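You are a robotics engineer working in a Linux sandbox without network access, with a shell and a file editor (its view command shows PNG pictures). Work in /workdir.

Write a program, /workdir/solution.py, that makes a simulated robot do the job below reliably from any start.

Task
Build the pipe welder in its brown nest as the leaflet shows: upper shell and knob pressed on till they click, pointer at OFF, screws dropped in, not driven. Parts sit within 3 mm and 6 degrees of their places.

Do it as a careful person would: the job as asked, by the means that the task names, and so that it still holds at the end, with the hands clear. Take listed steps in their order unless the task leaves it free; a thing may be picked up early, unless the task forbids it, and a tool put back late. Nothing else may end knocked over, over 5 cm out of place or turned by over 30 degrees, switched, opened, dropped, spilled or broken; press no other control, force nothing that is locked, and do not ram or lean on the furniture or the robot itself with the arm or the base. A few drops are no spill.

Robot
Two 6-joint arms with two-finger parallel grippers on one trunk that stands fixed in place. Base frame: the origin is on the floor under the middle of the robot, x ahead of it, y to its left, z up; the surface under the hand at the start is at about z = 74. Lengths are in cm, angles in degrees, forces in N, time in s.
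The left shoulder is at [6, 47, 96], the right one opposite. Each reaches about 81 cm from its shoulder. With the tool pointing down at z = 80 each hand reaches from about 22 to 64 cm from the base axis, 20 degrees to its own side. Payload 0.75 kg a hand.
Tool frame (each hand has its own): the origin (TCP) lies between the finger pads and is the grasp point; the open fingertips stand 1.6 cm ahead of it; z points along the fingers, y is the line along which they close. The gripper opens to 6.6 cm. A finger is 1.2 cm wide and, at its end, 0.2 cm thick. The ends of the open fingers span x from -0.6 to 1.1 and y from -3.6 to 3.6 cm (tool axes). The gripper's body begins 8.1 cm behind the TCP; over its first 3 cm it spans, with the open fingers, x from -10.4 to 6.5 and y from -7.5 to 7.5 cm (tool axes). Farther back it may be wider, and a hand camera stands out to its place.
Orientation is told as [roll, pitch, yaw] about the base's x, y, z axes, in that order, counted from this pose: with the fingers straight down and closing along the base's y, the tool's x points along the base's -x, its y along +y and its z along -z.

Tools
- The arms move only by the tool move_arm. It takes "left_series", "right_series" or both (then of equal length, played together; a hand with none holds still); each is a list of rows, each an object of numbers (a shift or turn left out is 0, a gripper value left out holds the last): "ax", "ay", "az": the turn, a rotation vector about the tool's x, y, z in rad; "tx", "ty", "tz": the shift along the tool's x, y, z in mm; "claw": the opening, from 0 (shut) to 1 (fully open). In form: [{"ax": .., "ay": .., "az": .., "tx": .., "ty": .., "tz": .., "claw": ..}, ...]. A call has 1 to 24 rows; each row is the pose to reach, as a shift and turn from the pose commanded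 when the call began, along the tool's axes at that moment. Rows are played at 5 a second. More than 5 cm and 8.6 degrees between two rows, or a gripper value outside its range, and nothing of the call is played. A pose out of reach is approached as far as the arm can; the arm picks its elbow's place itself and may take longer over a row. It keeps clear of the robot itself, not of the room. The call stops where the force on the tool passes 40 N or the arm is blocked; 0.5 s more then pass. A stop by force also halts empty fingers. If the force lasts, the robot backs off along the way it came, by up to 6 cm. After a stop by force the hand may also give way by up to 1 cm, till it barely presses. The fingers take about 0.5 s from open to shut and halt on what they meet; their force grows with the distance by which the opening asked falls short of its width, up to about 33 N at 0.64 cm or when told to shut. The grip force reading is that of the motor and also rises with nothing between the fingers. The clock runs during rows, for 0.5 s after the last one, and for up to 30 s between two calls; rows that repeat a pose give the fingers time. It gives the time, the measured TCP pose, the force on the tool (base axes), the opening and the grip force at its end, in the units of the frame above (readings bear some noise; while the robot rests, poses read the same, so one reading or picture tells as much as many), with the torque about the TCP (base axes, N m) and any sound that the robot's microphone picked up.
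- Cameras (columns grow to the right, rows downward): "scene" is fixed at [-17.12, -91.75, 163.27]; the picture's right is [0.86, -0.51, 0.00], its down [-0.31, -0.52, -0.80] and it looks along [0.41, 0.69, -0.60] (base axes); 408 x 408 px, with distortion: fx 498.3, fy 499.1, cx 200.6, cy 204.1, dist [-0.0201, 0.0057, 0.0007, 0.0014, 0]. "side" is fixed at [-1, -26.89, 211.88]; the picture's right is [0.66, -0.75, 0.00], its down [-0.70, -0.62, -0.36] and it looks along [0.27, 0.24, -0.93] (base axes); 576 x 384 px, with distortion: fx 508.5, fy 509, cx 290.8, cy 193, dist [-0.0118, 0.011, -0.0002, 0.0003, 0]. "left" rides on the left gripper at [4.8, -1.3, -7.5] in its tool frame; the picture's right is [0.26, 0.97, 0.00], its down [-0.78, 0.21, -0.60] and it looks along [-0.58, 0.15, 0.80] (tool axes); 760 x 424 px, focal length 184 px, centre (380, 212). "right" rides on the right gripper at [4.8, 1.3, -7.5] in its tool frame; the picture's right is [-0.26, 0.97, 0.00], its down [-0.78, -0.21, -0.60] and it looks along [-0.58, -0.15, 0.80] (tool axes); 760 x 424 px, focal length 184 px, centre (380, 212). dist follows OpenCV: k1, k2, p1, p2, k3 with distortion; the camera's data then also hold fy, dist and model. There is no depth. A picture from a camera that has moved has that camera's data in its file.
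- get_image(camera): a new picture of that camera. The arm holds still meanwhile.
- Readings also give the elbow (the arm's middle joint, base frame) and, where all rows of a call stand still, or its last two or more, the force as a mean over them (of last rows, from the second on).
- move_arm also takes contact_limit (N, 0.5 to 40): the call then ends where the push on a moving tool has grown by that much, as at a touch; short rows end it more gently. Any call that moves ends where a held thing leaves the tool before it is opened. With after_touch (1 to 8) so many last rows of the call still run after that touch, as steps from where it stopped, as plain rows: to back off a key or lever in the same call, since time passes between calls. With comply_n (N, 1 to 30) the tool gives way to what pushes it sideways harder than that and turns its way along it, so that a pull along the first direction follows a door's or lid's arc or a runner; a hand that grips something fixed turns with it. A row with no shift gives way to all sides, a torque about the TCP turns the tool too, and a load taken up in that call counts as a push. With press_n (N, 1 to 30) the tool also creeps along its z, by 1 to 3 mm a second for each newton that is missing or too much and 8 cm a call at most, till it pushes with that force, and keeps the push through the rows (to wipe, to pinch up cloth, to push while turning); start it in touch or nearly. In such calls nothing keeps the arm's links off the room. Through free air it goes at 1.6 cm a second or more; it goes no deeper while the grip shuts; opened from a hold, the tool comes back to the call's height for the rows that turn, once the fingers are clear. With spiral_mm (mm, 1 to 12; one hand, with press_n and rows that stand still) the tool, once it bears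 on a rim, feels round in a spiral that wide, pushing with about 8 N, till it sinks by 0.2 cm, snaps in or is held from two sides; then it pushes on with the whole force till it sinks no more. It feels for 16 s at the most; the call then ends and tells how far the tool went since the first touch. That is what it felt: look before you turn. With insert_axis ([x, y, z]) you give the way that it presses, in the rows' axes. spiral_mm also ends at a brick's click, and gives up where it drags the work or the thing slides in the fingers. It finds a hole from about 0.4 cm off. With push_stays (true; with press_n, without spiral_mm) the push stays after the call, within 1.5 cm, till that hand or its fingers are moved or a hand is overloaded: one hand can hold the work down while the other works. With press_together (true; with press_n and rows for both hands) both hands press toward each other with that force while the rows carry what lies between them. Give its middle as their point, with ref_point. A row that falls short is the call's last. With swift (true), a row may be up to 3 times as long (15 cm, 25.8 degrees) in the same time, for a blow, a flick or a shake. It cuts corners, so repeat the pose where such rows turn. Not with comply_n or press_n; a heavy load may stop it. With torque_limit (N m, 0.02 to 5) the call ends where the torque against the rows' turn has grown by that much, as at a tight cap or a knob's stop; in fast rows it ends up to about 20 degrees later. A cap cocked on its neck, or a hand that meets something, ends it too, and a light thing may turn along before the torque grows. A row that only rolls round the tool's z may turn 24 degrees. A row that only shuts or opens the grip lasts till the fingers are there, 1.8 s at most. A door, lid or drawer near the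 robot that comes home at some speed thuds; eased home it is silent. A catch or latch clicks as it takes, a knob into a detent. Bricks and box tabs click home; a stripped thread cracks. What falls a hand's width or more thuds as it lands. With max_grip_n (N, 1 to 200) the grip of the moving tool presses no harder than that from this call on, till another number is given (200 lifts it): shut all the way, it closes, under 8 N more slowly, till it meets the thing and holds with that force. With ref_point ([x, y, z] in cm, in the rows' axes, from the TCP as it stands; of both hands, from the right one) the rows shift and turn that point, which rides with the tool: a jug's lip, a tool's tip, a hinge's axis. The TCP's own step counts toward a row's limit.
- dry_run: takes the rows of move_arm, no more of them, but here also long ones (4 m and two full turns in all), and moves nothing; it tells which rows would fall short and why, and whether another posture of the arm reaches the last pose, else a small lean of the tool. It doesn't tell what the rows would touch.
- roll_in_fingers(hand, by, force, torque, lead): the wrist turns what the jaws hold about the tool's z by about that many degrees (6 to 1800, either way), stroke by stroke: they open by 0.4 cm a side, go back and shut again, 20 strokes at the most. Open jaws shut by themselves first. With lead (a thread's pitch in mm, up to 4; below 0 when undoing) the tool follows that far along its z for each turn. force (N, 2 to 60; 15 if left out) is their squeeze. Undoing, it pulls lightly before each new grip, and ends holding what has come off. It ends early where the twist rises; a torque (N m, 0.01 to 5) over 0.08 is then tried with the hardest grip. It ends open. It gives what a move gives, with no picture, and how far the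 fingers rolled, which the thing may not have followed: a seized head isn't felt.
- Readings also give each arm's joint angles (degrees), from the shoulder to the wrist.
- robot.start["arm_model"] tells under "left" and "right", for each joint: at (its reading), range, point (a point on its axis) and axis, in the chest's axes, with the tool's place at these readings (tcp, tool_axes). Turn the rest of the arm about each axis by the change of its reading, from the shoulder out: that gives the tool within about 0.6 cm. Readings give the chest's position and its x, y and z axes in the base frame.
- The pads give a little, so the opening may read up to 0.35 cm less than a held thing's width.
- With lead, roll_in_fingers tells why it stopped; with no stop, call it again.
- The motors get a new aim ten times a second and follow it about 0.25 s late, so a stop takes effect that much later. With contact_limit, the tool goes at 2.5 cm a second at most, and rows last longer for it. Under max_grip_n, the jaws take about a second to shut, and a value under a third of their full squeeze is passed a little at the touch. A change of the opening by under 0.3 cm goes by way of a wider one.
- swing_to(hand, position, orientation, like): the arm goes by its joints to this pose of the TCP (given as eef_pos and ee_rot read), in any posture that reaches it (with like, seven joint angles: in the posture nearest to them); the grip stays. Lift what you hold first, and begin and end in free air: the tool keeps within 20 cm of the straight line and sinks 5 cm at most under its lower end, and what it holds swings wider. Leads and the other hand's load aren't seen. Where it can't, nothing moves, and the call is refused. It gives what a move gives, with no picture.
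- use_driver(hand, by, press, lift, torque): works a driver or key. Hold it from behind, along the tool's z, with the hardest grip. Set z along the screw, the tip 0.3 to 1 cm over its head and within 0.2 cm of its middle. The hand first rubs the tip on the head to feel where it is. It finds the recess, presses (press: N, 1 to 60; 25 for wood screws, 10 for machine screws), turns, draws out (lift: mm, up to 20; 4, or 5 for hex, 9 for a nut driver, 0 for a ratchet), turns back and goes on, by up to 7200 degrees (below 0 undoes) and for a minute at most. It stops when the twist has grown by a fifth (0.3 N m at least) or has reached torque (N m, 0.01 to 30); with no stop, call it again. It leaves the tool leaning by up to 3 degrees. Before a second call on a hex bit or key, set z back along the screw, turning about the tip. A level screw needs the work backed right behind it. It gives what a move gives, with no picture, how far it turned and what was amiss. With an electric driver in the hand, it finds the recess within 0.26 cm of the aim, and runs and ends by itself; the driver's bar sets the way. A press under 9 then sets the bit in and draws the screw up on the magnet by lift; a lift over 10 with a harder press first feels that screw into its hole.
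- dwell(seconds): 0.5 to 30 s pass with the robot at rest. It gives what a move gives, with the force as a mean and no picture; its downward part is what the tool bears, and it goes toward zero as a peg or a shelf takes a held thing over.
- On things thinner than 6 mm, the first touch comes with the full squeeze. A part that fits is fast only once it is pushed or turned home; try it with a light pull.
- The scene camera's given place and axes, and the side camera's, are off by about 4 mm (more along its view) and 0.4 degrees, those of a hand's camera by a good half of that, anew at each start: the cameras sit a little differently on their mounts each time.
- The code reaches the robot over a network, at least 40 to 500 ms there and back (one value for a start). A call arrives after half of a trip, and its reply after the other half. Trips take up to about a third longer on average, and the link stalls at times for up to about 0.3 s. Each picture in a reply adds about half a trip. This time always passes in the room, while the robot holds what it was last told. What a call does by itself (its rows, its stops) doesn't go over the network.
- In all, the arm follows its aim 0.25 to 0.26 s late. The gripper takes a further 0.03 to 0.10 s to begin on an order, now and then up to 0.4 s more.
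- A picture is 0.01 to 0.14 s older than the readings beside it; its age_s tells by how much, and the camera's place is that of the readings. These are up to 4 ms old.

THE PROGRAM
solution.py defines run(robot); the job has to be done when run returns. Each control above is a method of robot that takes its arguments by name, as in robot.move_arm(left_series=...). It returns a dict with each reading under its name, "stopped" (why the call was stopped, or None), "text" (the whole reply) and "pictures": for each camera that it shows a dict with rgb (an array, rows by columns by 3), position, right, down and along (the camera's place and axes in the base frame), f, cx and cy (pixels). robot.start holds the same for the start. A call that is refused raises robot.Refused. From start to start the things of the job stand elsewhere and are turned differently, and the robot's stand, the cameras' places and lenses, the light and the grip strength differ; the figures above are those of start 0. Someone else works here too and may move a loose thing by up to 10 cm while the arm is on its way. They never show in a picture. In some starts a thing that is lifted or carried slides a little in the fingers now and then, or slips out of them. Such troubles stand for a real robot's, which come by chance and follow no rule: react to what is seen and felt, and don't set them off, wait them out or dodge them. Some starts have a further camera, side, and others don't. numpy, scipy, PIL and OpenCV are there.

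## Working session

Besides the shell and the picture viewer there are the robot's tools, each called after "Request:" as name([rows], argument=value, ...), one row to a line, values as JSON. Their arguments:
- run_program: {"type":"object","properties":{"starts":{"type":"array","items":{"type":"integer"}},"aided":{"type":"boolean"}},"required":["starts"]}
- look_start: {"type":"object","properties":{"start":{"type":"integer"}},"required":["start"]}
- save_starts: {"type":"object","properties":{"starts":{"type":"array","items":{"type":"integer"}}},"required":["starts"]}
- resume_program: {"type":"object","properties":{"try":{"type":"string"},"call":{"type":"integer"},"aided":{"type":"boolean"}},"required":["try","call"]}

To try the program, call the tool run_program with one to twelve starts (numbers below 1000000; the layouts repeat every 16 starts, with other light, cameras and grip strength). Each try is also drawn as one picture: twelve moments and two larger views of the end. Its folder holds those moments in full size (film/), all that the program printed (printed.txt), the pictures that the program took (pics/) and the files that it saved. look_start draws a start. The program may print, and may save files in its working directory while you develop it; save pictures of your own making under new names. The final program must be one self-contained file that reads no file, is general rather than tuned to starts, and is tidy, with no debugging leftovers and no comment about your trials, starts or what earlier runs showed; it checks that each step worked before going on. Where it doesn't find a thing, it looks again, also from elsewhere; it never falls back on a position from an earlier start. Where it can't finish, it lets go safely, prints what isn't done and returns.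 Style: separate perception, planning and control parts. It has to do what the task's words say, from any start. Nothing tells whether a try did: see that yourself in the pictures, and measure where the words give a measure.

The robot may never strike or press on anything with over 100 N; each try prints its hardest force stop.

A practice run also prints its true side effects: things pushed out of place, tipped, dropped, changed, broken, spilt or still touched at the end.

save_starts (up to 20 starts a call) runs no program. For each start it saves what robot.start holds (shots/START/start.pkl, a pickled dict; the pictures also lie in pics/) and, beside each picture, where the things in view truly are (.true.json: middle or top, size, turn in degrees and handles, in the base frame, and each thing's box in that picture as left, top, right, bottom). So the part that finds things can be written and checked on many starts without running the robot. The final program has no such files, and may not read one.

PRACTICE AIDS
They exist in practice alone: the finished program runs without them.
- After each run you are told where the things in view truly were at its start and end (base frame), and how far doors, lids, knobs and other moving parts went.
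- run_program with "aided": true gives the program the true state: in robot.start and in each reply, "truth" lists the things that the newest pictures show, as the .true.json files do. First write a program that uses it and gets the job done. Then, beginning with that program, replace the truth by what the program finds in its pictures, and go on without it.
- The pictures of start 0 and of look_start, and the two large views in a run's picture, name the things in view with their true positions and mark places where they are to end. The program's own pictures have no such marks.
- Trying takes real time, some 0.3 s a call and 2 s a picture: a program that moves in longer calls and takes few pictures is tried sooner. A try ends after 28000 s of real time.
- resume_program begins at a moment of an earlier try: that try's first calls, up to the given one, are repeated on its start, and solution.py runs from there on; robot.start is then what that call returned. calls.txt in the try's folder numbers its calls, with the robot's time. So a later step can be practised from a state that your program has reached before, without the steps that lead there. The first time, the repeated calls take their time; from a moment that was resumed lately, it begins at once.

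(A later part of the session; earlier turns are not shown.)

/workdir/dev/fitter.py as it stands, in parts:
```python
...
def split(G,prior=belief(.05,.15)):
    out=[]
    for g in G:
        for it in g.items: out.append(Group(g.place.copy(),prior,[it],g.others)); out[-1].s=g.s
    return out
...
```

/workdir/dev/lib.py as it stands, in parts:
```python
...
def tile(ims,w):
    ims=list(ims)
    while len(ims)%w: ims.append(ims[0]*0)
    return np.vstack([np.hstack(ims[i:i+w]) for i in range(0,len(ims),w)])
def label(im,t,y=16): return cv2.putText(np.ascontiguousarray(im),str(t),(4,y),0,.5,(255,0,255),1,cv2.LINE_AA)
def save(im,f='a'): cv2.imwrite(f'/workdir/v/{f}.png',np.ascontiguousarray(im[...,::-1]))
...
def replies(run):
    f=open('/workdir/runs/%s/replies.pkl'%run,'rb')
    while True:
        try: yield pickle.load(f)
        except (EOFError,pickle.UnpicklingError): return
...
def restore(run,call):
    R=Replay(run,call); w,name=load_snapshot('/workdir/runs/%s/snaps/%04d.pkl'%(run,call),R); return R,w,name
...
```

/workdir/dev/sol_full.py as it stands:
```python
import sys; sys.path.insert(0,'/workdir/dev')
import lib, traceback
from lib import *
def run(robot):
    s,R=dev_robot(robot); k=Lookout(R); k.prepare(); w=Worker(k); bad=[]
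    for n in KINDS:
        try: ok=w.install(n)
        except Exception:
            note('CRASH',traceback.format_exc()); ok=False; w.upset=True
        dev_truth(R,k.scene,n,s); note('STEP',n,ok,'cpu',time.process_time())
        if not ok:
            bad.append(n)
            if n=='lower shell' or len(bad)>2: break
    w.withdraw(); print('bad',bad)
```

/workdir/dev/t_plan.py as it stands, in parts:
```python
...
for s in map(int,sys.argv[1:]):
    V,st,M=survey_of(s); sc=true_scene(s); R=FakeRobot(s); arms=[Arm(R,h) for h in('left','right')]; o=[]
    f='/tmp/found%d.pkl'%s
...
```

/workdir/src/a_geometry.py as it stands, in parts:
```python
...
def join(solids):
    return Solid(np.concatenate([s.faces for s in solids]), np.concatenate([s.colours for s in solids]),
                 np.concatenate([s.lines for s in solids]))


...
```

```bash
cd /workdir/dev; sed -i 's/Arm(R,h)/Arm(R,h,[])/' t_plan.py; (python t_plan.py 0 1 2 3 4 5 6 7 > /tmp/p1.txt 2>&1 &  python t_plan.py 8 9 10 11 12 13 14 15 > /tmp/p2.txt 2>&1; wait); cat /tmp/p1.txt /tmp/p2.txt
```

```text
0 low:l-32/19 red:r8/4 gre:r-8/9 lam:r-8/7 mic:r16/11 dia:r0/12 sha:r0/0 ter:r8/5 blu:r0/10 roc:r0/1 mai:r32/22 hea:l0/2 upp:r0/2 poi:r0/2 :l24/13 :l24/13 :l32/18 :r32/18 :r24/14
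1 (lamp side wrong) low:l-38/22 red:r0/0 gre:r0/0 lam:r0/2 mic:r0/0 dia:r24/42>r0/5 sha:r0/0 ter:r0/1 blu:r90/21>r52/39>r0/11(5s) roc:r8/5 mai:r0/1 hea:l0/2 upp:r0/3 poi:r0/2 :l24/13 :l24/13 :r16/12 :r16/8 :r8/4
2 low:l-24/21 red:r0/0 gre:r0/0 lam:r0/2 mic:r0/0 dia:r0/5 sha:r0/0 ter:r0/1 blu:r-16/21 roc:r0/1 mai:r16/13 hea:l0/3 upp:r0/2 poi:r0/1 :l24/13 :l24/13 :r16/12 :r16/8 :r8/4
3 low:l0/6 red:r8/5 gre:r16/13 lam:l0/1 mic:r24/18 dia:r0/9 sha:l0/5 ter:r24/14 blu:r0/11 roc:r24/14 mai:r8/8 hea:l0/9 upp:r0/3 poi:r8/5 :l0/0 :l8/4 :l8/8 :l16/10 :l24/13
4 low:l-38/27 red:r0/0 gre:r0/0 lam:r0/1 mic:r0/2 dia:r0/5 sha:r0/0 ter:r0/0 blu:r-16/20 roc:r46/50>r0/1 mai:r0/2 hea:l16/9 upp:r0/1 poi:r0/0 :l32/17 :l32/21 :r32/18 :r24/13 :r16/9
5 low:l0/21>r0/3 red:r0/0 gre:r0/0 lam:r0/1 mic:r0/2 dia:r0/4 sha:r0/0 ter:r0/0 blu:r0/10 roc:r0/0 mai:r0/1 hea:l16/9 upp:r0/1 poi:r0/1 :l32/17 :l32/21 :r32/18 :r24/13 :r16/9
6 low:l-24/17 red:r0/0 gre:r0/0 lam:r0/0 mic:r0/0 dia:r0/5 sha:r0/2 ter:r0/0 blu:r0/10 roc:r0/15 mai:r0/1 hea:l0/2 upp:r0/2 poi:r0/1 :l24/13 :l24/13 :r16/12 :r16/8 :r8/4
7 low:l-32/19 red:r8/4 gre:r-8/8 lam:r-8/7 mic:r16/11 dia:r-16/15 sha:r16/8 ter:r0/1 blu:r0/10 roc:r0/1 mai:r0/1 hea:l0/7 upp:r0/2 poi:r0/18 :l24/13 :l24/13 :l32/18 :r32/18 :r24/14
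8 low:l0/20>r0/1 red:r0/0 gre:r0/0 lam:r0/4 mic:r0/0 dia:r-8/15 sha:r0/0 ter:r0/1 blu:r0/10 roc:r8/16 mai:r0/1 hea:l-32/21 upp:r0/4 poi:r0/0 :r16/8 :r8/4 :r0/1 :r0/0 :r0/0
9 low:l0/24>r0/1 red:r0/0 gre:r0/0 lam:r-8/5 mic:r0/0 dia:r-24/24 sha:r0/0 ter:r0/2 blu:r0/11 roc:r0/1 mai:r0/1 hea:l8/5 upp:r0/6 poi:r0/10 :r16/8 :r8/4 :r0/0 :r0/0 :r0/0
10 low:l-32/19 red:r8/4 gre:r-8/8 lam:r-32/21 mic:r16/11 dia:r0/5 sha:r-44/46>r0/0 ter:r0/1 blu:r-44/39>r0/10 roc:r16/26>r0/1 mai:r0/1 hea:l0/1 upp:r0/1 poi:r0/1 :l24/13 :l24/13 :l32/18 :r32/18 :r24/14
11 low:l0/22>r0/1 red:r0/0 gre:r0/0 lam:r8/5 mic:r0/0 dia:r0/5 sha:r0/0 ter:r0/4 blu:r-24/37 roc:r0/1 mai:r0/1 hea:l-16/10 upp:r0/3 poi:r-16/15 :r24/13 :r16/8 :r8/6 :r0/2 :r0/0
12 low:l0/22>r0/1 red:r0/0 gre:r0/0 lam:r16/9 mic:r0/0 dia:r0/5 sha:r0/0 ter:r40/77t14>r0/0 blu:r0/11 roc:r0/1 mai:r-90/24>r52/43>r0/0 hea:l-24/17 upp:r0/1 poi:r0/1 :r32/19 :r24/16 :r24/14 :r16/8 :r8/5
13 low:l0/4 red:r8/5 gre:r16/13 lam:r-16/11 mic:r24/18 dia:r0/9 sha:r-44/44>r8/4(11s) ter:r16/9 blu:r52/43>r0/10 roc:r8/8 mai:r16/8 hea:l0/10 upp:r0/3 poi:r8/6 :l0/0 :l8/4 :l8/8 :l16/10 :l24/13
14 low:l-24/20 red:r0/0 gre:r0/0 lam:r0/1 mic:r0/0 dia:r0/4 sha:r0/0 ter:r-8/6 blu:r0/11 roc:r0/1 mai:r0/4 hea:l0/10 upp:r0/2 poi:r0/2 :l24/13 :l24/13 :r16/12 :r16/8 :r8/4
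15 low:l-8/17 red:r8/4 gre:r-8/8 lam:r16/9 mic:r16/11 dia:r-8/11 sha:r0/1 ter:r32/18 blu:r0/10 roc:r0/1 mai:r0/0 hea:l0/4 upp:r0/2 poi:r0/2 :l24/13 :l24/13 :l32/18 :r32/18 :r24/14
```

Request:
run_program(starts=[16,17,19,20,24,26,28,29], aided=true)

```text
start 16: the program ran to its end; ended at 1865 s after 1003 calls; force stops 0; side effects: none; picture: runs/024_start16/film.png
truly, at the start (base frame, cm): lower shell middle [32.2, 34.4, 74.9], turned -92.0 degrees; heater unit middle [55.9, 24.5, 75.8], turned 88.0 degrees; green indicator middle [47.7, -21.6, 76.2], turned -90.0 degrees; red indicator middle [47.7, -26.2, 76.2], turned -90.0 degrees; lamp keeper middle [28.6, -10.1, 74.6], turned -45.0 degrees; shaft bush middle [42.8, -27.2, 74.6], turned -102.0 degrees; dial thermostat middle [55.0, -13.7, 76.1], turned -174.0 degrees; terminal block middle [63.6, -31.3, 75.0], turned 80.0 degrees; blue capacitor middle [35.0, -38.5, 75.0], turned -126.0 degrees; rocker switch middle [41.3, -18.4, 74.8], turned -116.0 degrees; mains inlet middle [60.5, -11.7, 74.8], turned 171.0 degrees; mica shield middle [58.4, -33.0, 76.0], turned -90.0 degrees; upper shell middle [34.9, -28.7, 74.9], turned -90.0 degrees; pointer knob middle [52.2, -37.9, 75.4], turned 94.0 degrees; leaflet middle [74.7, 7.3, 87.3], turned -87.0 degrees; black test lead middle [38.7, -52.6, 74.2]
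truly, at the end (base frame, cm): lower shell middle [44.2, -6.2, 75.9], turned -90.0 degrees; heater unit middle [47.0, 8.7, 76.9], turned -90.0 degrees; green indicator middle [32.9, -30.1, 74.3], turned 2.0 degrees; lamp keeper middle [47.1, -2.4, 76.5], turned 85.0 degrees; dial thermostat middle [41.8, -1.4, 77.5], turned -90.0 degrees; terminal block middle [46.9, -5.6, 76.4], turned 90.0 degrees; blue capacitor middle [46.9, -7.5, 76.4], turned -90.0 degrees; rocker switch middle [48.4, -9.6, 77.0], turned -1.0 degrees; mains inlet middle [46.7, -12.8, 77.0], turned -91.0 degrees; mica shield middle [46.9, -0.4, 76.8], turned -90.0 degrees; shell screw middle [44.3, -1.2, 78.2], turned -105.0 degrees; shell screw middle [39.3, -0.2, 78.2], turned -60.0 degrees; upper shell middle [44.2, -6.3, 77.9], turned -90.0 degrees; pointer knob middle [41.3, -1.4, 79.7], turned -90.0 degrees; black test lead middle [38.7, -52.6, 74.2]; green test lead middle [38.7, -63.4, 74.2]
bad ['green indicator']

start 17: the program ran to its end; ended at 1479 s after 833 calls; force stops 0; side effects: none; picture: runs/024_start17/film.png
truly, at the start (base frame, cm): lower shell middle [31.7, 28.6, 74.9], turned -90.0 degrees; heater unit middle [48.2, 17.2, 75.8], turned -42.0 degrees; green indicator middle [42.7, -26.6, 76.2], turned -90.0 degrees; red indicator middle [42.7, -31.2, 76.2], turned -90.0 degrees; lamp keeper middle [31.9, -37.4, 74.6], turned -10.0 degrees; shaft bush middle [48.3, -24.5, 75.2], turned 22.0 degrees; dial thermostat middle [58.2, -8.1, 76.1], turned 19.0 degrees; terminal block middle [24.6, -11.0, 75.0], turned -118.0 degrees; blue capacitor middle [58.0, -38.3, 74.4], turned -12.0 degrees; rocker switch middle [64.6, -31.5, 74.8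], turned -14.0 degrees; mains inlet middle [49.8, -28.5, 75.4], turned 2.0 degrees; mica shield middle [53.4, -38.0, 76.0], turned -90.0 degrees; upper shell middle [28.5, -25.6, 74.9], turned 85.0 degrees; pointer knob middle [45.1, -35.5, 75.4], turned -10.0 degrees; leaflet middle [72.6, -1.2, 87.3], turned -89.0 degrees; black test plug middle [47.1, -55.0, 74.6], turned -90.0 degrees
truly, at the end (base frame, cm): lower shell middle [39.2, -11.2, 75.9], turned -90.0 degrees; heater unit middle [41.8, 3.7, 76.9], turned -89.0 degrees; lamp keeper middle [41.9, -7.3, 76.5], turned -94.0 degrees; shaft bush middle [36.3, -6.3, 77.5], turned 53.0 degrees; dial thermostat middle [36.8, -6.3, 77.5], turned -90.0 degrees; terminal block middle [41.8, -10.7, 76.4], turned 90.0 degrees; blue capacitor middle [41.8, -12.5, 76.4], turned -90.0 degrees; rocker switch middle [43.4, -14.6, 77.0], turned -1.0 degrees; mains inlet middle [41.7, -17.8, 77.0], turned -90.0 degrees; mica shield middle [41.9, -5.4, 76.8], turned -90.0 degrees; shell screw middle [34.2, -5.1, 78.2], turned 179.0 degrees; shell screw middle [34.1, -8.0, 78.2], turned -88.0 degrees; upper shell middle [39.2, -11.3, 77.9], turned -90.0 degrees; pointer knob middle [36.3, -6.3, 79.7], turned -89.0 degrees; black test lead middle [33.7, -57.6, 74.2]; black test plug middle [47.1, -55.0, 74.6], turned -90.0 degrees
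bad ['screw 2']

start 19: the program ran to its end; ended at 1347 s after 611 calls; force stops 0; side effects: none; picture: runs/024_start19/film.png
truly, at the start (base frame, cm): lower shell middle [30.7, 33.2, 74.9], turned -100.0 degrees; heater unit middle [48.4, 28.9, 76.0], turned 105.0 degrees; green indicator middle [42.7, -16.6, 76.2], turned -90.0 degrees; red indicator middle [42.7, -21.2, 76.2], turned -90.0 degrees; lamp keeper middle [23.2, -2.0, 74.6], turned -72.0 degrees; shaft bush middle [47.6, 6.2, 74.6], turned -27.0 degrees; dial thermostat middle [47.8, -22.5, 76.7], turned 51.0 degrees; terminal block middle [57.5, -6.9, 75.0], turned -38.0 degrees; blue capacitor middle [35.6, -29.9, 75.0], turned 140.0 degrees; rocker switch middle [65.0, -21.0, 74.8], turned -8.0 degrees; mains inlet middle [53.1, -10.1, 74.8], turned 12.0 degrees; mica shield middle [53.4, -28.0, 76.0], turned -90.0 degrees; upper shell middle [29.2, -17.6, 74.9], turned -100.0 degrees; pointer knob middle [44.6, -27.6, 75.4], turned -97.0 degrees
truly, at the end (base frame, cm): lower shell middle [50.1, -9.7, 76.1], turned -180.0 degrees; heater unit middle [48.4, 28.9, 76.0], turned 104.0 degrees; green indicator middle [35.1, -2.8, 75.3], turned 107.0 degrees; lamp keeper middle [53.2, -12.0, 76.8], turned -76.0 degrees; shaft bush middle [33.4, 6.3, 75.6], turned -21.0 degrees; dial thermostat middle [54.7, -7.5, 78.3], turned -180.0 degrees; terminal block middle [57.5, -6.9, 75.0], turned -38.0 degrees; blue capacitor middle [41.8, -0.1, 75.4], turned -95.0 degrees; rocker switch middle [43.4, -4.4, 75.8], turned 0.0 degrees; mains inlet middle [53.1, -10.1, 74.8], turned 12.0 degrees; mica shield middle [55.8, -12.5, 77.5], turned -180.0 degrees; upper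 shell middle [29.2, -17.6, 74.9], turned -100.0 degrees; pointer knob middle [44.6, -27.6, 75.4], turned -97.0 degrees; black test lead middle [33.7, -47.6, 74.2]; green test lead middle [33.7, -58.4, 74.2]; black test plug middle [47.1, -45.0, 74.6], turned -90.0 degrees
bad ['green indicator', 'terminal block', 'mains inlet']

start 20: the program ran to its end; ended at 1228 s after 689 calls; force stops 0; side effects: none; picture: runs/024_start20/film.png
truly, at the start (base frame, cm): lower shell middle [34.2, 28.7, 74.9], turned -173.0 degrees; heater unit middle [54.2, 30.2, 76.1], turned -12.0 degrees; green indicator middle [47.7, -26.6, 76.2], turned -90.0 degrees; red indicator middle [47.7, -31.2, 76.2], turned -90.0 degrees; lamp keeper middle [32.3, -11.8, 74.6], turned 73.0 degrees; shaft bush middle [52.3, -36.7, 75.2], turned -106.0 degrees; dial thermostat middle [54.1, -29.6, 76.7], turned 165.0 degrees; terminal block middle [54.1, -21.4, 75.0], turned -92.0 degrees; blue capacitor middle [66.3, -30.9, 75.0], turned -29.0 degrees; rocker switch middle [75.3, -32.5, 74.8], turned -171.0 degrees; mains inlet middle [43.3, -31.0, 74.8], turned 84.0 degrees; mica shield middle [58.4, -38.0, 76.0], turned -90.0 degrees; upper shell middle [34.1, -30.9, 74.9], turned -89.0 degrees; pointer knob middle [41.1, -42.7, 74.8], turned -174.0 degrees; leaflet middle [77.7, -7.1, 87.3], turned -90.0 degrees
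truly, at the end (base frame, cm): lower shell middle [44.2, -11.3, 75.9], turned -90.0 degrees; heater unit middle [54.2, 30.2, 76.1], turned -12.0 degrees; lamp keeper middle [47.1, -7.6, 76.5], turned 76.0 degrees; shaft bush middle [41.4, -6.3, 77.5], turned -83.0 degrees; dial thermostat middle [41.9, -6.3, 77.5], turned -90.0 degrees; terminal block middle [46.9, -10.7, 76.4], turned -91.0 degrees; blue capacitor middle [46.8, -12.6, 76.4], turned 89.0 degrees; rocker switch middle [30.8, -33.1, 75.0], turned 0.0 degrees; mains inlet middle [43.3, -31.0, 74.8], turned 84.0 degrees; mica shield middle [47.0, -5.5, 76.8], turned -90.0 degrees; upper shell middle [34.1, -30.9, 74.9], turned -89.0 degrees; pointer knob middle [41.1, -42.7, 74.8], turned -174.0 degrees; black test lead middle [38.7, -57.6, 74.2]; black test plug middle [52.1, -55.0, 74.6], turned -90.0 degrees; green test lead middle [38.7, -68.4, 74.2]; black test plug middle [52.1, -60.2, 74.6], turned -90.0 degrees
bad ['green indicator', 'terminal block', 'rocker switch']

start 24: the program ran to its end; ended at 3059 s after 1715 calls; force stops 3, the hardest at 48 N; side effects: none; picture: runs/024_start24/film.png
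truly, at the start (base frame, cm): lower shell middle [30.8, 32.6, 74.9], turned 174.0 degrees; heater unit middle [36.4, 15.2, 75.9], turned 8.0 degrees; green indicator middle [42.7, -36.6, 76.2], turned -90.0 degrees; red indicator middle [42.7, -41.2, 76.2], turned -90.0 degrees; lamp keeper middle [25.5, -29.7, 74.6], turned -149.0 degrees; shaft bush middle [63.3, -46.6, 74.6], turned -110.0 degrees; dial thermostat middle [38.3, -51.1, 76.4], turned 112.0 degrees; terminal block middle [61.8, -31.3, 75.0], turned 74.0 degrees; blue capacitor middle [52.2, -26.8, 75.0], turned 19.0 degrees; rocker switch middle [57.4, -36.9, 75.1], turned -45.0 degrees; mains inlet middle [25.4, -20.0, 74.8], turned 70.0 degrees; mica shield middle [53.4, -48.0, 76.0], turned -90.0 degrees; shell screw middle [52.7, -6.0, 75.7], turned -90.0 degrees; upper shell middle [29.2, -43.3, 74.9], turned -89.0 degrees; pointer knob middle [47.4, -52.7, 75.4], turned -164.0 degrees; leaflet middle [69.6, -5.0, 87.3], turned -80.0 degrees
truly, at the end (base frame, cm): lower shell middle [42.5, -22.8, 75.9], turned -20.0 degrees; heater unit middle [42.2, -6.2, 77.0], turned -89.0 degrees; lamp keeper middle [39.0, -14.9, 75.6], turned -115.0 degrees; shaft bush middle [35.9, -17.5, 75.6], turned 147.0 degrees; dial thermostat middle [36.1, -15.3, 77.1], turned -66.0 degrees; terminal block middle [33.1, -22.1, 76.1], turned -118.0 degrees; blue capacitor middle [41.7, -22.3, 76.0], turned 90.0 degrees; rocker switch middle [43.6, -24.7, 75.8], turned 5.0 degrees; mains inlet middle [41.9, -27.7, 75.8], turned -87.0 degrees; mica shield middle [42.0, -13.8, 75.1], turned -18.0 degrees; upper shell middle [39.4, -21.2, 78.3], turned -87.0 degrees; pointer knob middle [47.4, -52.7, 75.4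], turned -164.0 degrees; black test lead middle [33.7, -67.6, 74.2]; black test plug middle [47.1, -65.0, 74.6], turned -90.0 degrees; black test plug middle [47.1, -70.2, 74.6], turned -90.0 degrees; green test lead middle [33.7, -78.4, 74.2]
bad ['green indicator', 'terminal block', 'upper shell']

start 26: the program ran to its end; ended at 2550 s after 1456 calls; force stops 0; side effects: none; picture: runs/024_start26/film.png
truly, at the start (base frame, cm): lower shell middle [33.0, 40.2, 74.9], turned -102.0 degrees; heater unit middle [55.0, 22.7, 75.8], turned -65.0 degrees; green indicator middle [47.7, -21.6, 76.2], turned -90.0 degrees; red indicator middle [47.7, -26.2, 76.2], turned -90.0 degrees; lamp keeper middle [61.5, -12.2, 74.6], turned 168.0 degrees; shaft bush middle [62.9, -22.2, 74.6], turned -85.0 degrees; dial thermostat middle [53.5, -22.8, 76.7], turned -152.0 degrees; terminal block middle [51.4, -37.5, 75.6], turned -27.0 degrees; blue capacitor middle [55.0, -39.8, 74.4], turned 91.0 degrees; rocker switch middle [67.8, -37.8, 74.8], turned -177.0 degrees; mains inlet middle [30.3, -5.6, 74.8], turned -99.0 degrees; mica shield middle [58.4, -33.0, 76.0], turned -90.0 degrees; upper shell middle [34.0, -29.4, 74.9], turned -94.0 degrees; pointer knob middle [46.9, -31.0, 75.4], turned -126.0 degrees
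truly, at the end (base frame, cm): lower shell middle [44.2, -6.2, 75.9], turned -90.0 degrees; heater unit middle [46.9, 8.7, 76.9], turned -90.0 degrees; green indicator middle [41.1, -32.1, 74.3], turned 149.0 degrees; lamp keeper middle [47.1, -2.3, 76.5], turned 91.0 degrees; shaft bush middle [41.3, -1.3, 77.5], turned 22.0 degrees; dial thermostat middle [41.8, -1.3, 77.5], turned -90.0 degrees; terminal block middle [46.8, -5.6, 76.4], turned 90.0 degrees; blue capacitor middle [46.8, -7.5, 76.4], turned -90.0 degrees; rocker switch middle [48.4, -9.6, 77.0], turned -1.0 degrees; mains inlet middle [46.7, -12.8, 77.0], turned -90.0 degrees; mica shield middle [47.0, -0.4, 76.8], turned -90.0 degrees; shell screw middle [44.3, -1.1, 78.2], turned -104.0 degrees; shell screw middle [39.3, 0.0, 78.2], turned -64.0 degrees; upper shell middle [44.2, -6.2, 77.9], turned -90.0 degrees; pointer knob middle [41.3, -1.3, 79.7], turned -90.0 degrees; black test lead middle [38.7, -52.6, 74.2]
bad ['green indicator']

start 28: the program ran to its end; ended at 3062 s after 1929 calls; force stops 0; side effects: none; picture: runs/024_start28/film.png
truly, at the start (base frame, cm): lower shell middle [35.7, 19.0, 74.9], turned -14.0 degrees; heater unit middle [53.4, 19.8, 76.1], turned -57.0 degrees; green indicator middle [47.7, -31.6, 76.2], turned -90.0 degrees; red indicator middle [47.7, -36.2, 76.2], turned -90.0 degrees; lamp keeper middle [61.0, -21.6, 74.6], turned -46.0 degrees; shaft bush middle [37.7, -49.6, 74.6], turned 154.0 degrees; dial thermostat middle [30.5, -24.9, 76.1], turned 86.0 degrees; terminal block middle [60.8, -3.3, 75.0], turned -87.0 degrees; blue capacitor middle [31.8, -20.4, 75.0], turned 176.0 degrees; rocker switch middle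 [30.8, 0.0, 74.8], turned -56.0 degrees; mains inlet middle [57.1, -27.5, 74.7], turned 75.0 degrees; mica shield middle [58.4, -43.0, 76.0], turned -90.0 degrees; upper shell middle [37.1, -39.5, 74.9], turned -88.0 degrees; pointer knob middle [52.4, -43.5, 75.4], turned 83.0 degrees
truly, at the end (base frame, cm): lower shell middle [44.2, -16.3, 75.9], turned -91.0 degrees; heater unit middle [47.2, -1.4, 76.9], turned -91.0 degrees; lamp keeper middle [47.1, -11.6, 76.6], turned -90.0 degrees; shaft bush middle [42.8, -6.3, 75.6], turned 159.0 degrees; dial thermostat middle [42.1, -12.3, 77.1], turned -33.0 degrees; terminal block middle [46.9, -15.7, 76.4], turned 90.0 degrees; blue capacitor middle [46.9, -17.5, 76.4], turned 89.0 degrees; rocker switch middle [48.4, -19.7, 77.0], turned -1.0 degrees; mains inlet middle [46.7, -22.9, 77.0], turned -90.0 degrees; mica shield middle [47.1, -10.4, 76.8], turned -91.0 degrees; upper shell middle [35.2, -24.0, 74.9], turned 90.0 degrees; pointer knob middle [39.9, -10.2, 78.0], turned -89.0 degrees; black test lead middle [38.7, -62.6, 74.2]; black test plug middle [52.1, -60.0, 74.6], turned -90.0 degrees; green test lead middle [38.7, -73.4, 74.2]; black test plug middle [52.1, -65.2, 74.6], turned -90.0 degrees
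bad ['terminal block', 'upper shell', 'pointer knob']

start 29: the program ran to its end; ended at 3198 s after 1662 calls; force stops 0; side effects: none; picture: runs/024_start29/film.png
truly, at the start (base frame, cm): lower shell middle [30.4, 42.9, 74.9], turned 162.0 degrees; heater unit middle [47.2, 28.9, 76.3], turned 77.0 degrees; green indicator middle [42.7, -16.6, 76.2], turned -90.0 degrees; red indicator middle [42.7, -21.2, 76.2], turned -90.0 degrees; lamp keeper middle [55.6, -32.9, 75.2], turned 13.0 degrees; shaft bush middle [57.9, -19.0, 74.6], turned 93.0 degrees; dial thermostat middle [32.4, -34.1, 76.1], turned 49.0 degrees; terminal block middle [61.2, -19.9, 75.0], turned 91.0 degrees; blue capacitor middle [42.4, -12.2, 74.4], turned 8.0 degrees; rocker switch middle [62.0, -27.0, 74.8], turned -98.0 degrees; mains inlet middle [57.6, -28.5, 75.1], turned -94.0 degrees; mica shield middle [53.4, -28.0, 76.0], turned -90.0 degrees; upper shell middle [27.0, -22.9, 74.9], turned -91.0 degrees; pointer knob middle [40.3, -30.1, 75.4], turned 73.0 degrees; green test lead middle [33.7, -58.4, 74.2]; white test plug middle [47.1, -66.6, 74.6], turned -90.0 degrees
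truly, at the end (base frame, cm): lower shell middle [39.2, -1.2, 75.9], turned -90.0 degrees; heater unit middle [41.9, 13.7, 76.9], turned -89.0 degrees; green indicator middle [34.7, -3.0, 75.3], turned 93.0 degrees; lamp keeper middle [42.0, 2.9, 76.5], turned 107.0 degrees; shaft bush middle [39.4, 4.9, 77.1], turned -164.0 degrees; dial thermostat middle [37.0, 2.8, 77.1], turned -33.0 degrees; terminal block middle [41.8, -0.7, 76.4], turned -90.0 degrees; blue capacitor middle [41.9, -2.5, 76.4], turned -90.0 degrees; rocker switch middle [43.4, -4.6, 77.0], turned 0.0 degrees; mains inlet middle [41.7, -7.9, 77.0], turned -90.0 degrees; mica shield middle [41.9, 4.6, 76.8], turned -90.0 degrees; upper shell middle [30.1, 25.1, 74.9], turned 30.0 degrees; pointer knob middle [35.4, 4.0, 78.3], turned -84.0 degrees; black test lead middle [33.7, -47.6, 74.2]; green test lead middle [33.7, -58.4, 74.2]; black test plug middle [47.1, -45.0, 74.6], turned -90.0 degrees
bad ['green indicator', 'upper shell', 'pointer knob']
```

```bash
cd /workdir
cat > dev/summ.py <<'E'
import sys,re,glob
for d in sorted(glob.glob('/workdir/runs/%s_start*'%sys.argv[1]),key=lambda d:int(d.split('start')[-1])):
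    o=[];cur='';t0=None
    for l in open(d+'/log.txt'):
        w=l.split()
        if len(w)<3: continue
        if w[2]=='ATTEMPT' and t0 is None: t0=int(w[0]); o.append('prep%d'%t0)
        if w[2]=='PLAN': cur+='P' if 'True' in l else 'D'
        if w[2]=='TRY': cur+='i' if ' IN ' in l else '.'
        if w[2]=='MISHAP': cur+='M'
        if w[2]=='CRASH': cur+='CRASH'
        if w[2]=='STOPPED': cur+='S'
        if w[2]=='SOUND': cur+='<%s>'%w[3]
        if w[2]=='STEP':
            o.append('%s:%s%s(%d)'%(w[3][:3] if w[3]!='screw' else 's',cur,'' if 'True' in l else '!!',int(w[0])-t0)); cur=''; t0=int(w[0]); cpu=w[-1]
    print(d.split('start')[-1],*o,'cpu',cpu)
E
python dev/summ.py 024
```

```text
16 prep84 low:PiMPSMPMPi(194) red:Pi(43) gre:PiMDDDMDDPiMPMD!!(440) lam:Pi(59) mic:P....i(88) dia:Pi(51) sha:Pi(47) ter:P..ii..MPi(174) blu:Pi(52) roc:Pi(55) mai:Pi(53) hea:P...i(104) upp:Pii<snap>(65) poi:PMPi<snap>(85) s:Pi(42) s:P.i(44) s:Pi(32) s:P.....i(102) s:P.i(46) cpu 238.91
17 prep87 low:PiiMPi(151) red:Pii(47) gre:Pii(41) lam:Pi(57) mic:P...i(76) dia:DP.i.i(120) sha:Pi(42) ter:P....i(96) blu:DDPi(128) roc:Pii(68) mai:P..i(79) hea:Pi(50) upp:Piiiiii<snap>(113) poi:Pi<snap>(42) s:P..i(65) s:PSM!!(86) s:P.i(52) s:Pi(38) s:Pi(36) cpu 117.23
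19 prep96 low:Pi(78) red:Pii(61) gre:PiMDMDMDMDMDMDMDMDM!!(372) lam:Pi(64) mic:P...i(83) dia:Pi(59) sha:PMDPi(157) ter:!!(95) blu:Pi(62) roc:PMPi(110) mai:!!(93) cpu 200.48
20 prep78 low:DPi(119) red:Pi(26) gre:PMDMDMDMDMDMDMDMDM!!(205) lam:Pi(49) mic:P.ii(56) dia:P.ii(59) sha:Pi(39) ter:P......iiiiSM!!(215) blu:PiMP..i.ii(176) roc:DD!!(196) cpu 176.54
24 prep80 low:DPi(116) red:Pi(31) gre:PMPiMDMDDMD!!(327) lam:Pi(80) mic:Pi(33) dia:Pi(42) sha:PiiiiiiiiiiiiMPiiiiiiii(255) ter:P............MDDMDDMDMDSMDMDSM!!(484) blu:P....MP............MP............MP............MP....i.i.....MP.SMPiiMPi(995) roc:Pi(157) mai:Pi(42) hea:P......MP..i(237) upp:Pii!!(166) cpu 305.38
26 prep81 low:Piii(112) red:Pi(34) gre:PMDMDDDMDDDMD!!(377) lam:Pi(60) mic:Pi(40) dia:Pi(42) sha:DPi(86) ter:P.i(62) blu:DP..i(103) roc:DP.ii.MDMP.i(241) mai:Pi..i(83) hea:P......MP......MP......MP......MP......MP......MP.i(807) upp:P.i<snap>(77) poi:Pi<snap>(38) s:Pi(40) s:Pi(33) s:P..i.i.ii(114) s:P.....i(84) s:Pi(31) cpu 229.78
28 prep78 low:DPii(128) red:Pi.i(55) gre:Pii(43) lam:Pi(46) mic:P..i(55) dia:Pi(44) sha:Piii(68) ter:P..i...MP.iSM!!(248) blu:P.i(72) roc:Pi(46) mai:DDPi(130) hea:P......MP......MP......MP......MP......MP......MP.....i(926) upp:Piii.iiMPiiiiiiMPiiiiiiMPiiiiiiMPiiiiiiMPiiiiiiMPiiiiiiMPiiiiiiMPiiiiiiM!!(949) poi:Pi!!(162) cpu 198.72
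29 prep87 low:Pi(77) red:P.i(56) gre:PMDMDMDMDMDMDMDMDM!!(379) lam:P.i(75) mic:P............MP..i(259) dia:Pi(59) sha:DPi(106) ter:P.MPiMP...iSMMDP.i(341) blu:DDP.i(147) roc:P....i(104) mai:Pi(57) hea:PMP...i.i(172) upp:PiMP.iMP.iiiiiMPiiP.i..i.MP...i.iMP.iii.iMP.ii.i.MP..iiiiM!!(1099) poi:Pi!!(169) cpu 247.77
```

```bash
cd /workdir; cat > dev/lg.py <<'E'
import sys,re
# lg.py run_start part [maxlines] [skip]
run,part=sys.argv[1:3]; mx=int(sys.argv[3]) if len(sys.argv)>3 else 60; skip=int(sys.argv[4]) if len(sys.argv)>4 else 0; on=False; n=0
for l in open('/workdir/runs/%s/log.txt'%run.replace('_','_start')):
    w=l.split()
    if len(w)>3 and w[2]=='ATTEMPT' and ' '.join(w[3:]).startswith(part): on=True
    if on and not (len(w)>2 and w[2]=='look' and float(w[4])>.45):
        n+=1
        if skip<n<=mx+skip: print(l.rstrip()[:210])
    if on and len(w)>2 and w[2]=='STEP': break
E
for s in 20 26 16 19; do python dev/lg.py 024_$s green 16; echo; done; python dev/lg.py 024_20 red 16
```

```text
223 c120 ATTEMPT green indicator 0
223 c120 PLAN green indicator right 0.42 0 0 True 2.16
227 c122 measure green indicator 0.42 40 [-0.0 -0.1 -0.0|0.0 -0.0 0.0] #28
236 c127 grip green indicator [0.09 0.29 0.17] 0.29 33.00
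238 c129 held green indicator 0.17 33 [6.4 -0.1 0.2|0.2 17.2 0.0] #29
238 c129 MISHAP the green indicator has turned in the fingers
238 c129 ATTEMPT green indicator 1
258 c141 close green indicator sc 0.5 q 0.74 sup 0.54 [4.5 1.2 5.4|0.8 -89.9 1.2] lean 90 #30
258 c141 PLAN green indicator right 0.42 -90 0 False 20.59
263 c143 measure green indicator 0.51 69 [-0.4 -0.1 -0.1|-0.0 -0.1 -0.9] #31
263 c143 shows green indicator 0.79 of 1.2
270 c147 grip green indicator [0.03 -0.10 -0.01] 0.00 25.80
272 c149 MISHAP the fingers missed the green indicator
272 c149 ATTEMPT green indicator 2
283 c154 close green indicator sc 0.2 q 0.85 sup 0.23 [-2.1 17.2 -5.9|0.0 0.1 6.9] lean 90 #32
283 c154 PLAN green indicator right 0.42 -90 0 False 24.74

227 c122 ATTEMPT green indicator 0
227 c122 PLAN green indicator right 0.42 -8 0 True 8.78
231 c124 measure green indicator 0.49 40 [-0.0 -0.0 -0.0|0.0 -0.0 0.0] #28
240 c129 grip green indicator [0.01 0.08 0.14] 0.31 21.70
242 c131 held green indicator 0.27 38 [7.1 0.5 0.8|-1.1 17.9 -0.0] #29
242 c131 MISHAP the green indicator has turned in the fingers
242 c131 ATTEMPT green indicator 1
269 c144 close green indicator sc 0.2 q 0.84 sup 0.23 [-5.2 0.5 4.6|124.4 -5.8 124.4] lean 90 #30
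269 c144 PLAN green indicator right 0.42 -90 0 False 21.75
276 c146 measure green indicator 0.39 73 [1.1 -0.2 -0.3|-0.0 -0.2 0.2] #31
276 c146 shows green indicator 0.83 of 1.2
281 c149 grip green indicator [0.03 0.01 0.02] 0.00 17.10
284 c151 MISHAP the fingers missed the green indicator
284 c151 ATTEMPT green indicator 2
298 c157 close green indicator sc 0.4 q 0.83 sup 0.37 [-2.2 7.0 0.3|0.0 0.2 -8.4] lean 90 #32
298 c157 PLAN green indicator right 0.42 -90 0 False 21.67

321 c164 ATTEMPT green indicator 0
321 c164 PLAN green indicator right 0.42 8 0 True 7.97
325 c166 measure green indicator 0.64 40 [0.1 -0.0 0.0|0.0 0.0 0.0] #35
334 c171 grip green indicator [-0.04 0.02 -0.02] 0.32 24.30
336 c173 held green indicator 0.47 29 [0.2 -0.0 0.0|0.0 0.2 -0.0] #36
340 c175 measure lower shell 0.61 1374 [-0.7 0.0 -0.0|0.0 -0.0 -0.4] #37
340 c175 held green indicator 0.56 33 [0.9 0.2 0.4|-0.4 0.6 0.1] #38
348 c180 TRY green indicator IN (1.8 -1.2 -2.2 F2) land (1.8 -1.2 -2.2 F1) (1.8 -1.2 -2.3 F2)
348 c181 held green indicator 0.33 17 [-5.5 0.1 0.5|-0.2 -15.9 0.0] #39
348 c181 in (0.4 4.1 -1.9 F2) 15.37 [0.41 -0.04 0.60]
350 c183 measure lower shell 0.61 1361 [0.1 -0.2 0.1|0.0 -0.0 -0.3] #40
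350 c183 held green indicator 0.45 32 [3.7 0.1 0.4|-0.3 8.1 -0.0] #41
350 c183 MISHAP the green indicator has turned in the fingers
350 c183 ATTEMPT green indicator 1
371 c195 close green indicator sc 0.2 q 0.76 sup 0.23 [27.2 8.2 4.2|11.5 -89.6 11.8] lean 90 #42
371 c195 PLAN green indicator right 0.42 52 0 False 41.92

235 c111 ATTEMPT green indicator 0
235 c111 PLAN green indicator right 0.42 16 0 True 12.39
240 c113 measure green indicator 0.60 51 [0.0 -0.0 -0.0|0.0 -0.0 0.0] #27
250 c118 grip green indicator [0.01 0.05 0.02] 0.31 29.60
252 c120 held green indicator 0.37 35 [0.5 -0.0 0.1|0.1 0.5 -0.0] #28
257 c122 measure lower shell 0.52 1305 [-0.1 0.3 0.3|-0.0 -0.0 -0.2] #29
257 c122 held green indicator 0.29 41 [0.5 0.2 0.2|-0.4 0.2 0.1] #30
268 c128 TRY green indicator IN (0.3 -0.7 0.5 F2) land (0.7 -1.0 -1.0 F0) (0.5 -0.9 -1.4 F2) sweep (0.3 -0.9 -3.5 F0)
268 c129 held green indicator 0.22 31 [-4.1 -0.1 1.2|0.1 -14.8 -0.1] #31
268 c129 in (0.4 3.4 -3.5 F0) 14.82 [0.34 -0.04 0.44]
270 c131 measure lower shell 0.53 1313 [-0.1 0.2 0.1|0.0 -0.0 0.2] #32
270 c131 held green indicator 0.34 26 [-0.8 -0.4 0.3|0.7 -5.5 -0.1] #33
270 c131 MISHAP the green indicator has turned in the fingers
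270 c131 ATTEMPT green indicator 1
302 c144 close green indicator sc 0.3 q 0.80 sup 0.26 [1.5 1.3 4.0|3.8 -89.9 4.0] lean 90 #34
302 c144 PLAN green indicator left 0.42 52 0 False 39.92

197 c101 ATTEMPT red indicator 0
197 c101 PLAN red indicator right 0.42 0 0 True 0.06
201 c103 measure red indicator 0.44 40 [-0.1 -0.1 -0.0|0.0 -0.0 0.0] #22
209 c108 grip red indicator [0.13 0.12 0.10] 0.32 33.10
211 c110 held red indicator 0.35 14 [0.8 0.0 0.3|-0.0 0.6 -0.0] #23
215 c112 measure lower shell 0.57 1514 [0.0 -0.3 0.2|0.0 -0.0 0.0] #24
215 c112 held red indicator 0.37 15 [0.0 -0.0 0.0|0.0 0.0 0.0] #25
218 c114 TRY red indicator IN (-0.3 -0.3 1.0 F2) land (0.2 -0.9 -2.3 F1)
218 c115 held red indicator 0.44 15 [0.2 -0.0 0.1|0.0 0.2 0.0] #26
218 c115 in (0.3 -1.0 -2.3 F1) 0.25 [-0.10 -0.03 0.56]
220 c116 down (0.3 -1.0 -6.3 F1)
223 c120 measure red indicator 0.39 23 [-0.1 0.1 -0.1|-0.1 -0.1 -0.0] #27
223 c120 shows red indicator 0.46 of 0.5
223 c120 TRUTH red indicator [-0.06 -0.05 -0.01] yaw 0 tilt 0
223 c120 STEP red indicator True cpu 47.09
```

```bash
cd /workdir; cat dev/fits.py; cat > dev/fits.py <<'E'
from lib import *
ims=[]; run=None
for a in sys.argv[1:]:
    if '_' in a: run=a.replace('_','_start')
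    else: ims.append(label(cv2.resize(cv2.imread('/workdir/runs/%s/fits/%03d.jpg'%(run,int(a)))[...,::-1],(300,300),interpolation=cv2.INTER_AREA),run[9:],295))
save(tile(ims,5))
E
cd dev; python fits.py 024_20 23 24 25 26 28 29 024_26 28 29 024_16 36 38 39 41 024_19 28 30 31
```

```text
from lib import *
# fits.py run_start n1 n2 ...  (or several run:n)
ims=[];r=None
for a in sys.argv[1:]:
    if '_' in a: r=a.replace('_','_start'); continue
    for n in (range(int(a.split('-')[0]),int(a.split('-')[1])+1) if '-' in a else [int(a)]):
        f='/workdir/runs/%s/fits/%03d.jpg'%(r,n)
        if os.path.exists(f): ims.append(label(cv2.imread(f)[...,::-1],r,350))
save(tile(ims,min(5,len(ims))))
```

View /workdir/v/a.png

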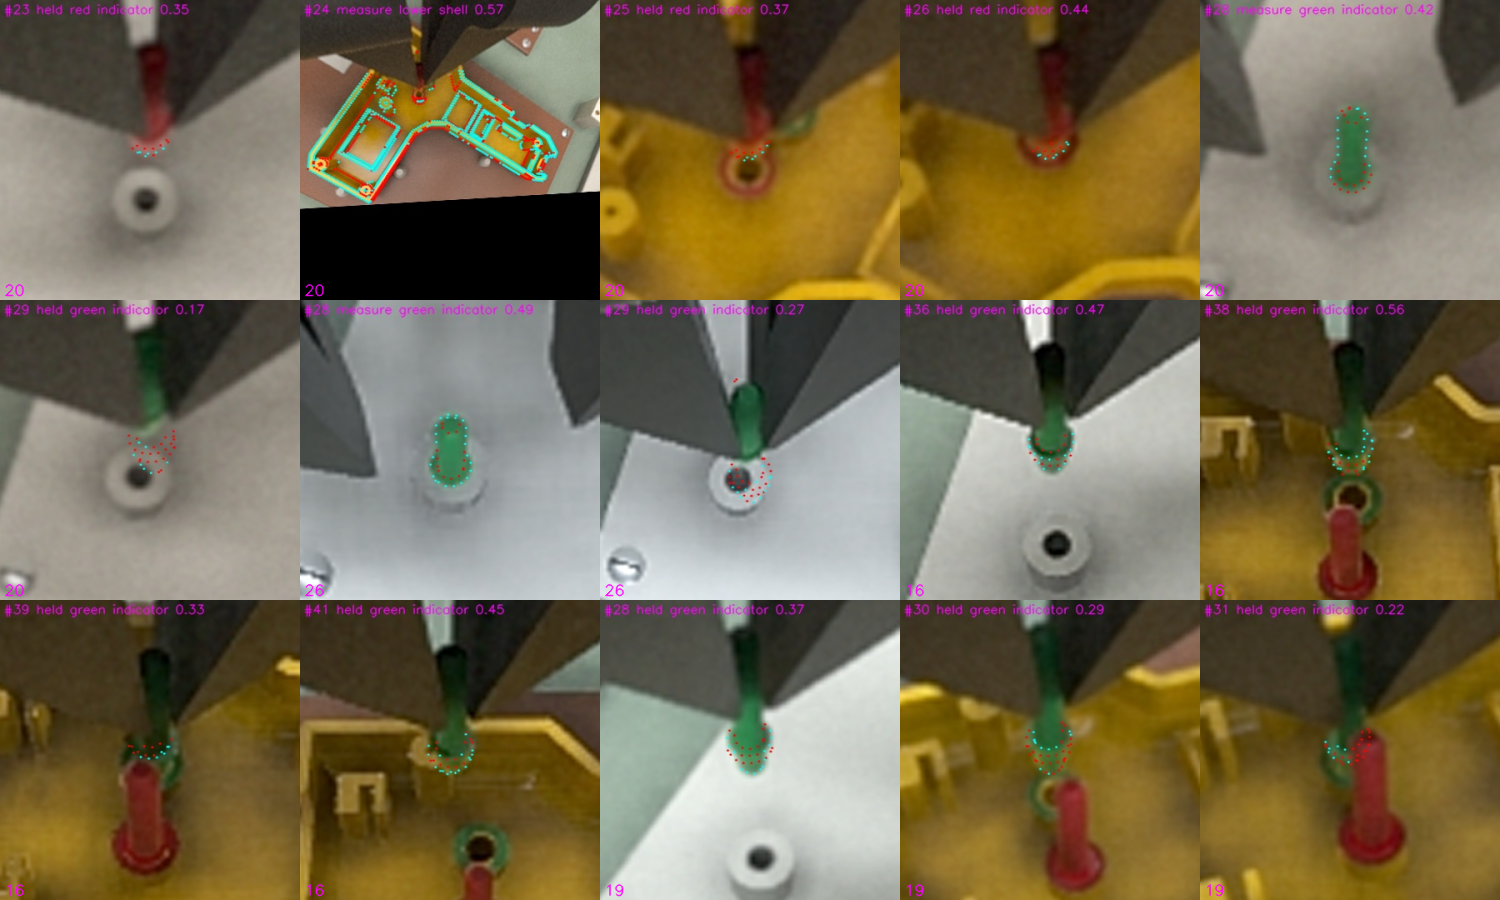

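```bash
cd /workdir; python dev/lg.py 024_16 lower 60; echo; python dev/lg.py 024_17 lower 32; echo; python dev/lg.py 024_17 "screw 2" 30
```

```text
84 c52 ATTEMPT lower shell 0
125 c57 close lower shell sc 50.1 q 0.78 sup 0.56 [-0.3 0.1 0.5|-0.0 0.1 -0.0] lean 0 #12
125 c57 PLAN lower shell left 3.55 -32 0 True 19.38
131 c59 measure lower shell 0.59 1109 [0.2 0.1 -0.1|0.0 0.2 0.1] #13
131 c59 shows lower shell 0.75 of 74.0
136 c62 grip lower shell [0.03 0.09 0.01] 3.60 24.20
138 c64 held lower shell 0.56 1113 [-1.4 -0.2 -0.2|-0.6 0.2 1.6] #14
143 c66 held lower shell 0.55 1119 [-0.2 -0.0 -0.0|0.0 0.2 0.2] #15
152 c71 TRY lower shell IN (-0.9 -1.2 3.2 F2) land (-2.1 0.1 -1.6 F2) (-1.6 0.4 -3.1 F4)
152 c72 held lower shell 0.54 1160 [1.4 -0.1 0.8|1.0 4.7 -0.6] #16
152 c72 in (-0.0 0.5 -3.1 F4) 4.69 [0.05 0.00 0.59]
154 c74 held lower shell 0.56 1154 [-0.1 -0.0 0.0|0.1 -0.1 0.0] #17
154 c74 MISHAP the lower shell has turned in the fingers
154 c74 ATTEMPT lower shell 1
180 c88 close lower shell sc 49.3 q 0.77 sup 0.59 [-2.9 1.5 -0.2|0.9 0.2 0.4] lean 0 #18
180 c88 PLAN lower shell right 3.55 16 0 True 10.23
192 c91 measure lower shell 0.55 1080 [0.5 -0.3 0.0|0.1 -0.2 0.0] #19
192 c91 shows lower shell 0.56 of 61.5
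201 c96 grip lower shell [-0.11 0.13 0.16] 3.50 24.10
203 c98 held lower shell 0.50 1148 [0.1 -0.1 0.1|-0.3 -0.0 -0.2] #20
206 c99 STOPPED stopped in row 8 (right hand): the held thing left the tool; the commanded pose is now the measured one
206 c99 MISHAP stopped in row 8 (right hand): the held thing left the tool; the commanded pose is now the measured one
206 c99 ATTEMPT lower shell 2
216 c105 close lower shell sc 51.7 q 0.80 sup 0.61 [-5.8 57.8 -53.8|1.2 -0.5 1.8] lean 0 #21
216 c105 PLAN lower shell right 3.55 16 0 True 10.09
220 c107 measure lower shell 0.05 1080 [-0.4 -0.1 -0.0|-0.1 0.1 -0.4] #22
220 c107 shows lower shell -0.15 of 61.4
220 c107 MISHAP the lower shell isn't where it was
220 c107 ATTEMPT lower shell 3
231 c112 close lower shell sc 50.4 q 0.74 sup 0.63 [-20.0 59.9 -0.4|0.2 -0.4 -7.1] lean 1 #23
231 c112 PLAN lower shell left 4.37 -8 0 True 12.27
245 c116 measure lower shell 0.56 1667 [0.1 0.0 0.2|-0.4 -0.6 -0.1] #24
245 c116 shows lower shell 0.72 of 111.7
255 c121 grip lower shell [0.05 -0.14 0.06] 4.34 24.30
257 c123 held lower shell 0.54 1867 [-1.8 0.4 -0.6|-0.7 -0.1 1.1] #25
260 c125 held lower shell 0.54 1860 [0.0 0.0 0.1|0.0 -0.0 0.0] #26
269 c130 TRY lower shell IN (0.8 0.7 4.6 F2) land (0.5 0.1 -1.4 F2) (-0.5 -0.7 -6.7 F0)
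269 c131 held lower shell 0.54 1865 [-0.0 -0.1 -0.1|0.0 -1.0 -0.2] #27
269 c131 in (-0.5 -0.7 -6.6 F0) 1.47 [-0.07 0.05 0.24]
274 c135 down (-0.0 -0.4 -9.3 F5)
278 c139 measure lower shell 0.58 1613 [0.1 -0.1 0.0|0.2 -0.6 0.6] #28
278 c139 shows lower shell 0.73 of 112.0
278 c139 TRUTH lower shell [-0.01 -0.02 -0.09] yaw 0 tilt 0
278 c139 STEP lower shell True cpu 49.63

87 c52 ATTEMPT lower shell 0
128 c57 close lower shell sc 42.2 q 0.79 sup 0.48 [-0.3 0.0 0.3|0.2 -0.2 -0.1] lean 0 #12
128 c57 PLAN lower shell left 3.55 -38 0 True 22.53
138 c60 measure lower shell 0.49 1134 [-0.1 -0.8 0.1|-0.2 -0.3 -0.0] #13
138 c60 shows lower shell 0.77 of 75.4
144 c63 grip lower shell [0.01 -0.04 -0.11] 3.70 30.50
146 c65 held lower shell 0.53 1133 [-3.0 -0.2 -1.3|-1.2 0.4 1.7] #14
151 c67 held lower shell 0.51 1119 [-0.1 0.0 -0.1|-0.1 0.5 0.2] #15
165 c74 TRY lower shell IN (-0.7 0.4 0.2 F2) land (-0.4 0.7 0.0 F2) (-0.5 0.2 -1.6 F3) sweep (0.6 2.6 -0.5 F5) raster (-0.5 0.1 -2.3 F2)
165 c75 held lower shell 0.52 1136 [0.9 -0.1 0.8|0.9 3.3 -0.3] #16
165 c75 in (0.6 0.4 -2.4 F2) 3.70 [0.04 -0.06 0.66]
167 c77 held lower shell 0.54 1137 [-0.0 -0.0 0.0|0.0 -0.0 0.0] #17
175 c81 TRY lower shell IN (-0.9 -0.3 3.0 F2) land (-1.6 0.3 -3.9 F4)
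175 c82 held lower shell 0.53 1176 [1.0 -0.1 0.6|0.6 3.1 -0.5] #18
175 c82 in (-0.4 0.5 -3.8 F4) 3.50 [0.05 0.04 0.52]
177 c84 held lower shell 0.51 1168 [-0.0 -0.0 0.0|0.0 -0.3 -0.1] #19
177 c84 MISHAP the lower shell has turned in the fingers
177 c84 ATTEMPT lower shell 1
206 c98 close lower shell sc 50.1 q 0.79 sup 0.55 [-1.7 0.3 -0.5|0.9 0.3 -0.0] lean 0 #20
206 c98 PLAN lower shell right 3.55 0 0 True 1.15
211 c100 measure lower shell 0.54 1160 [0.2 -0.0 0.1|-0.1 -0.3 -0.0] #21
211 c100 shows lower shell 0.66 of 62.0
217 c103 grip lower shell [0.02 0.10 0.09] 3.50 31.50
219 c105 held lower shell 0.51 1178 [0.1 -0.2 -0.2|-0.0 0.2 -0.2] #22
222 c107 held lower shell 0.49 1181 [0.0 -0.0 0.0|0.1 0.1 0.0] #23
230 c112 TRY lower shell IN (2.4 -1.8 -0.0 F2) land (2.3 -1.9 -2.1 F3) (2.1 -1.8 -2.7 F2)
230 c113 held lower shell 0.49 1181 [0.0 -0.0 0.1|0.1 0.0 -0.0] #24
230 c113 in (2.1 -1.8 -2.8 F2) 0.29 [-0.18 -0.21 0.62]
234 c115 down (1.2 -0.0 -8.8 F4)
238 c119 measure lower shell 0.53 1138 [-0.2 -0.7 -0.0|-0.2 -0.3 -0.1] #25
238 c119 shows lower shell 0.69 of 61.7
238 c119 TRUTH lower shell [-0.01 -0.02 -0.09] yaw 0 tilt 0

1262 c696 ATTEMPT screw 2 0
1262 c696 PLAN screw 2 left 0.55 24 0 True 14.00
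1265 c698 measure screw 2 0.47 42 [0.1 -0.0 0.0|0.0 0.0 0.0] #178
1275 c703 grip screw 2 [-0.04 0.07 -0.09] 0.50 10.70
1277 c704 STOPPED stopped in row 7 (left hand): the held thing left the tool; the commanded pose is now the measured one
1277 c704 MISHAP stopped in row 7 (left hand): the held thing left the tool; the commanded pose is now the measured one
1277 c704 ATTEMPT screw 2 1
1311 c728 look left 0.40 243 [0.0 0.0 0.0|0.0 0.0 0.0]
1348 c753 TRUTH screw 2 [0.55 13.39 -2.54] yaw -1 tilt 0
1348 c753 STEP screw 2 False cpu 113.67
```

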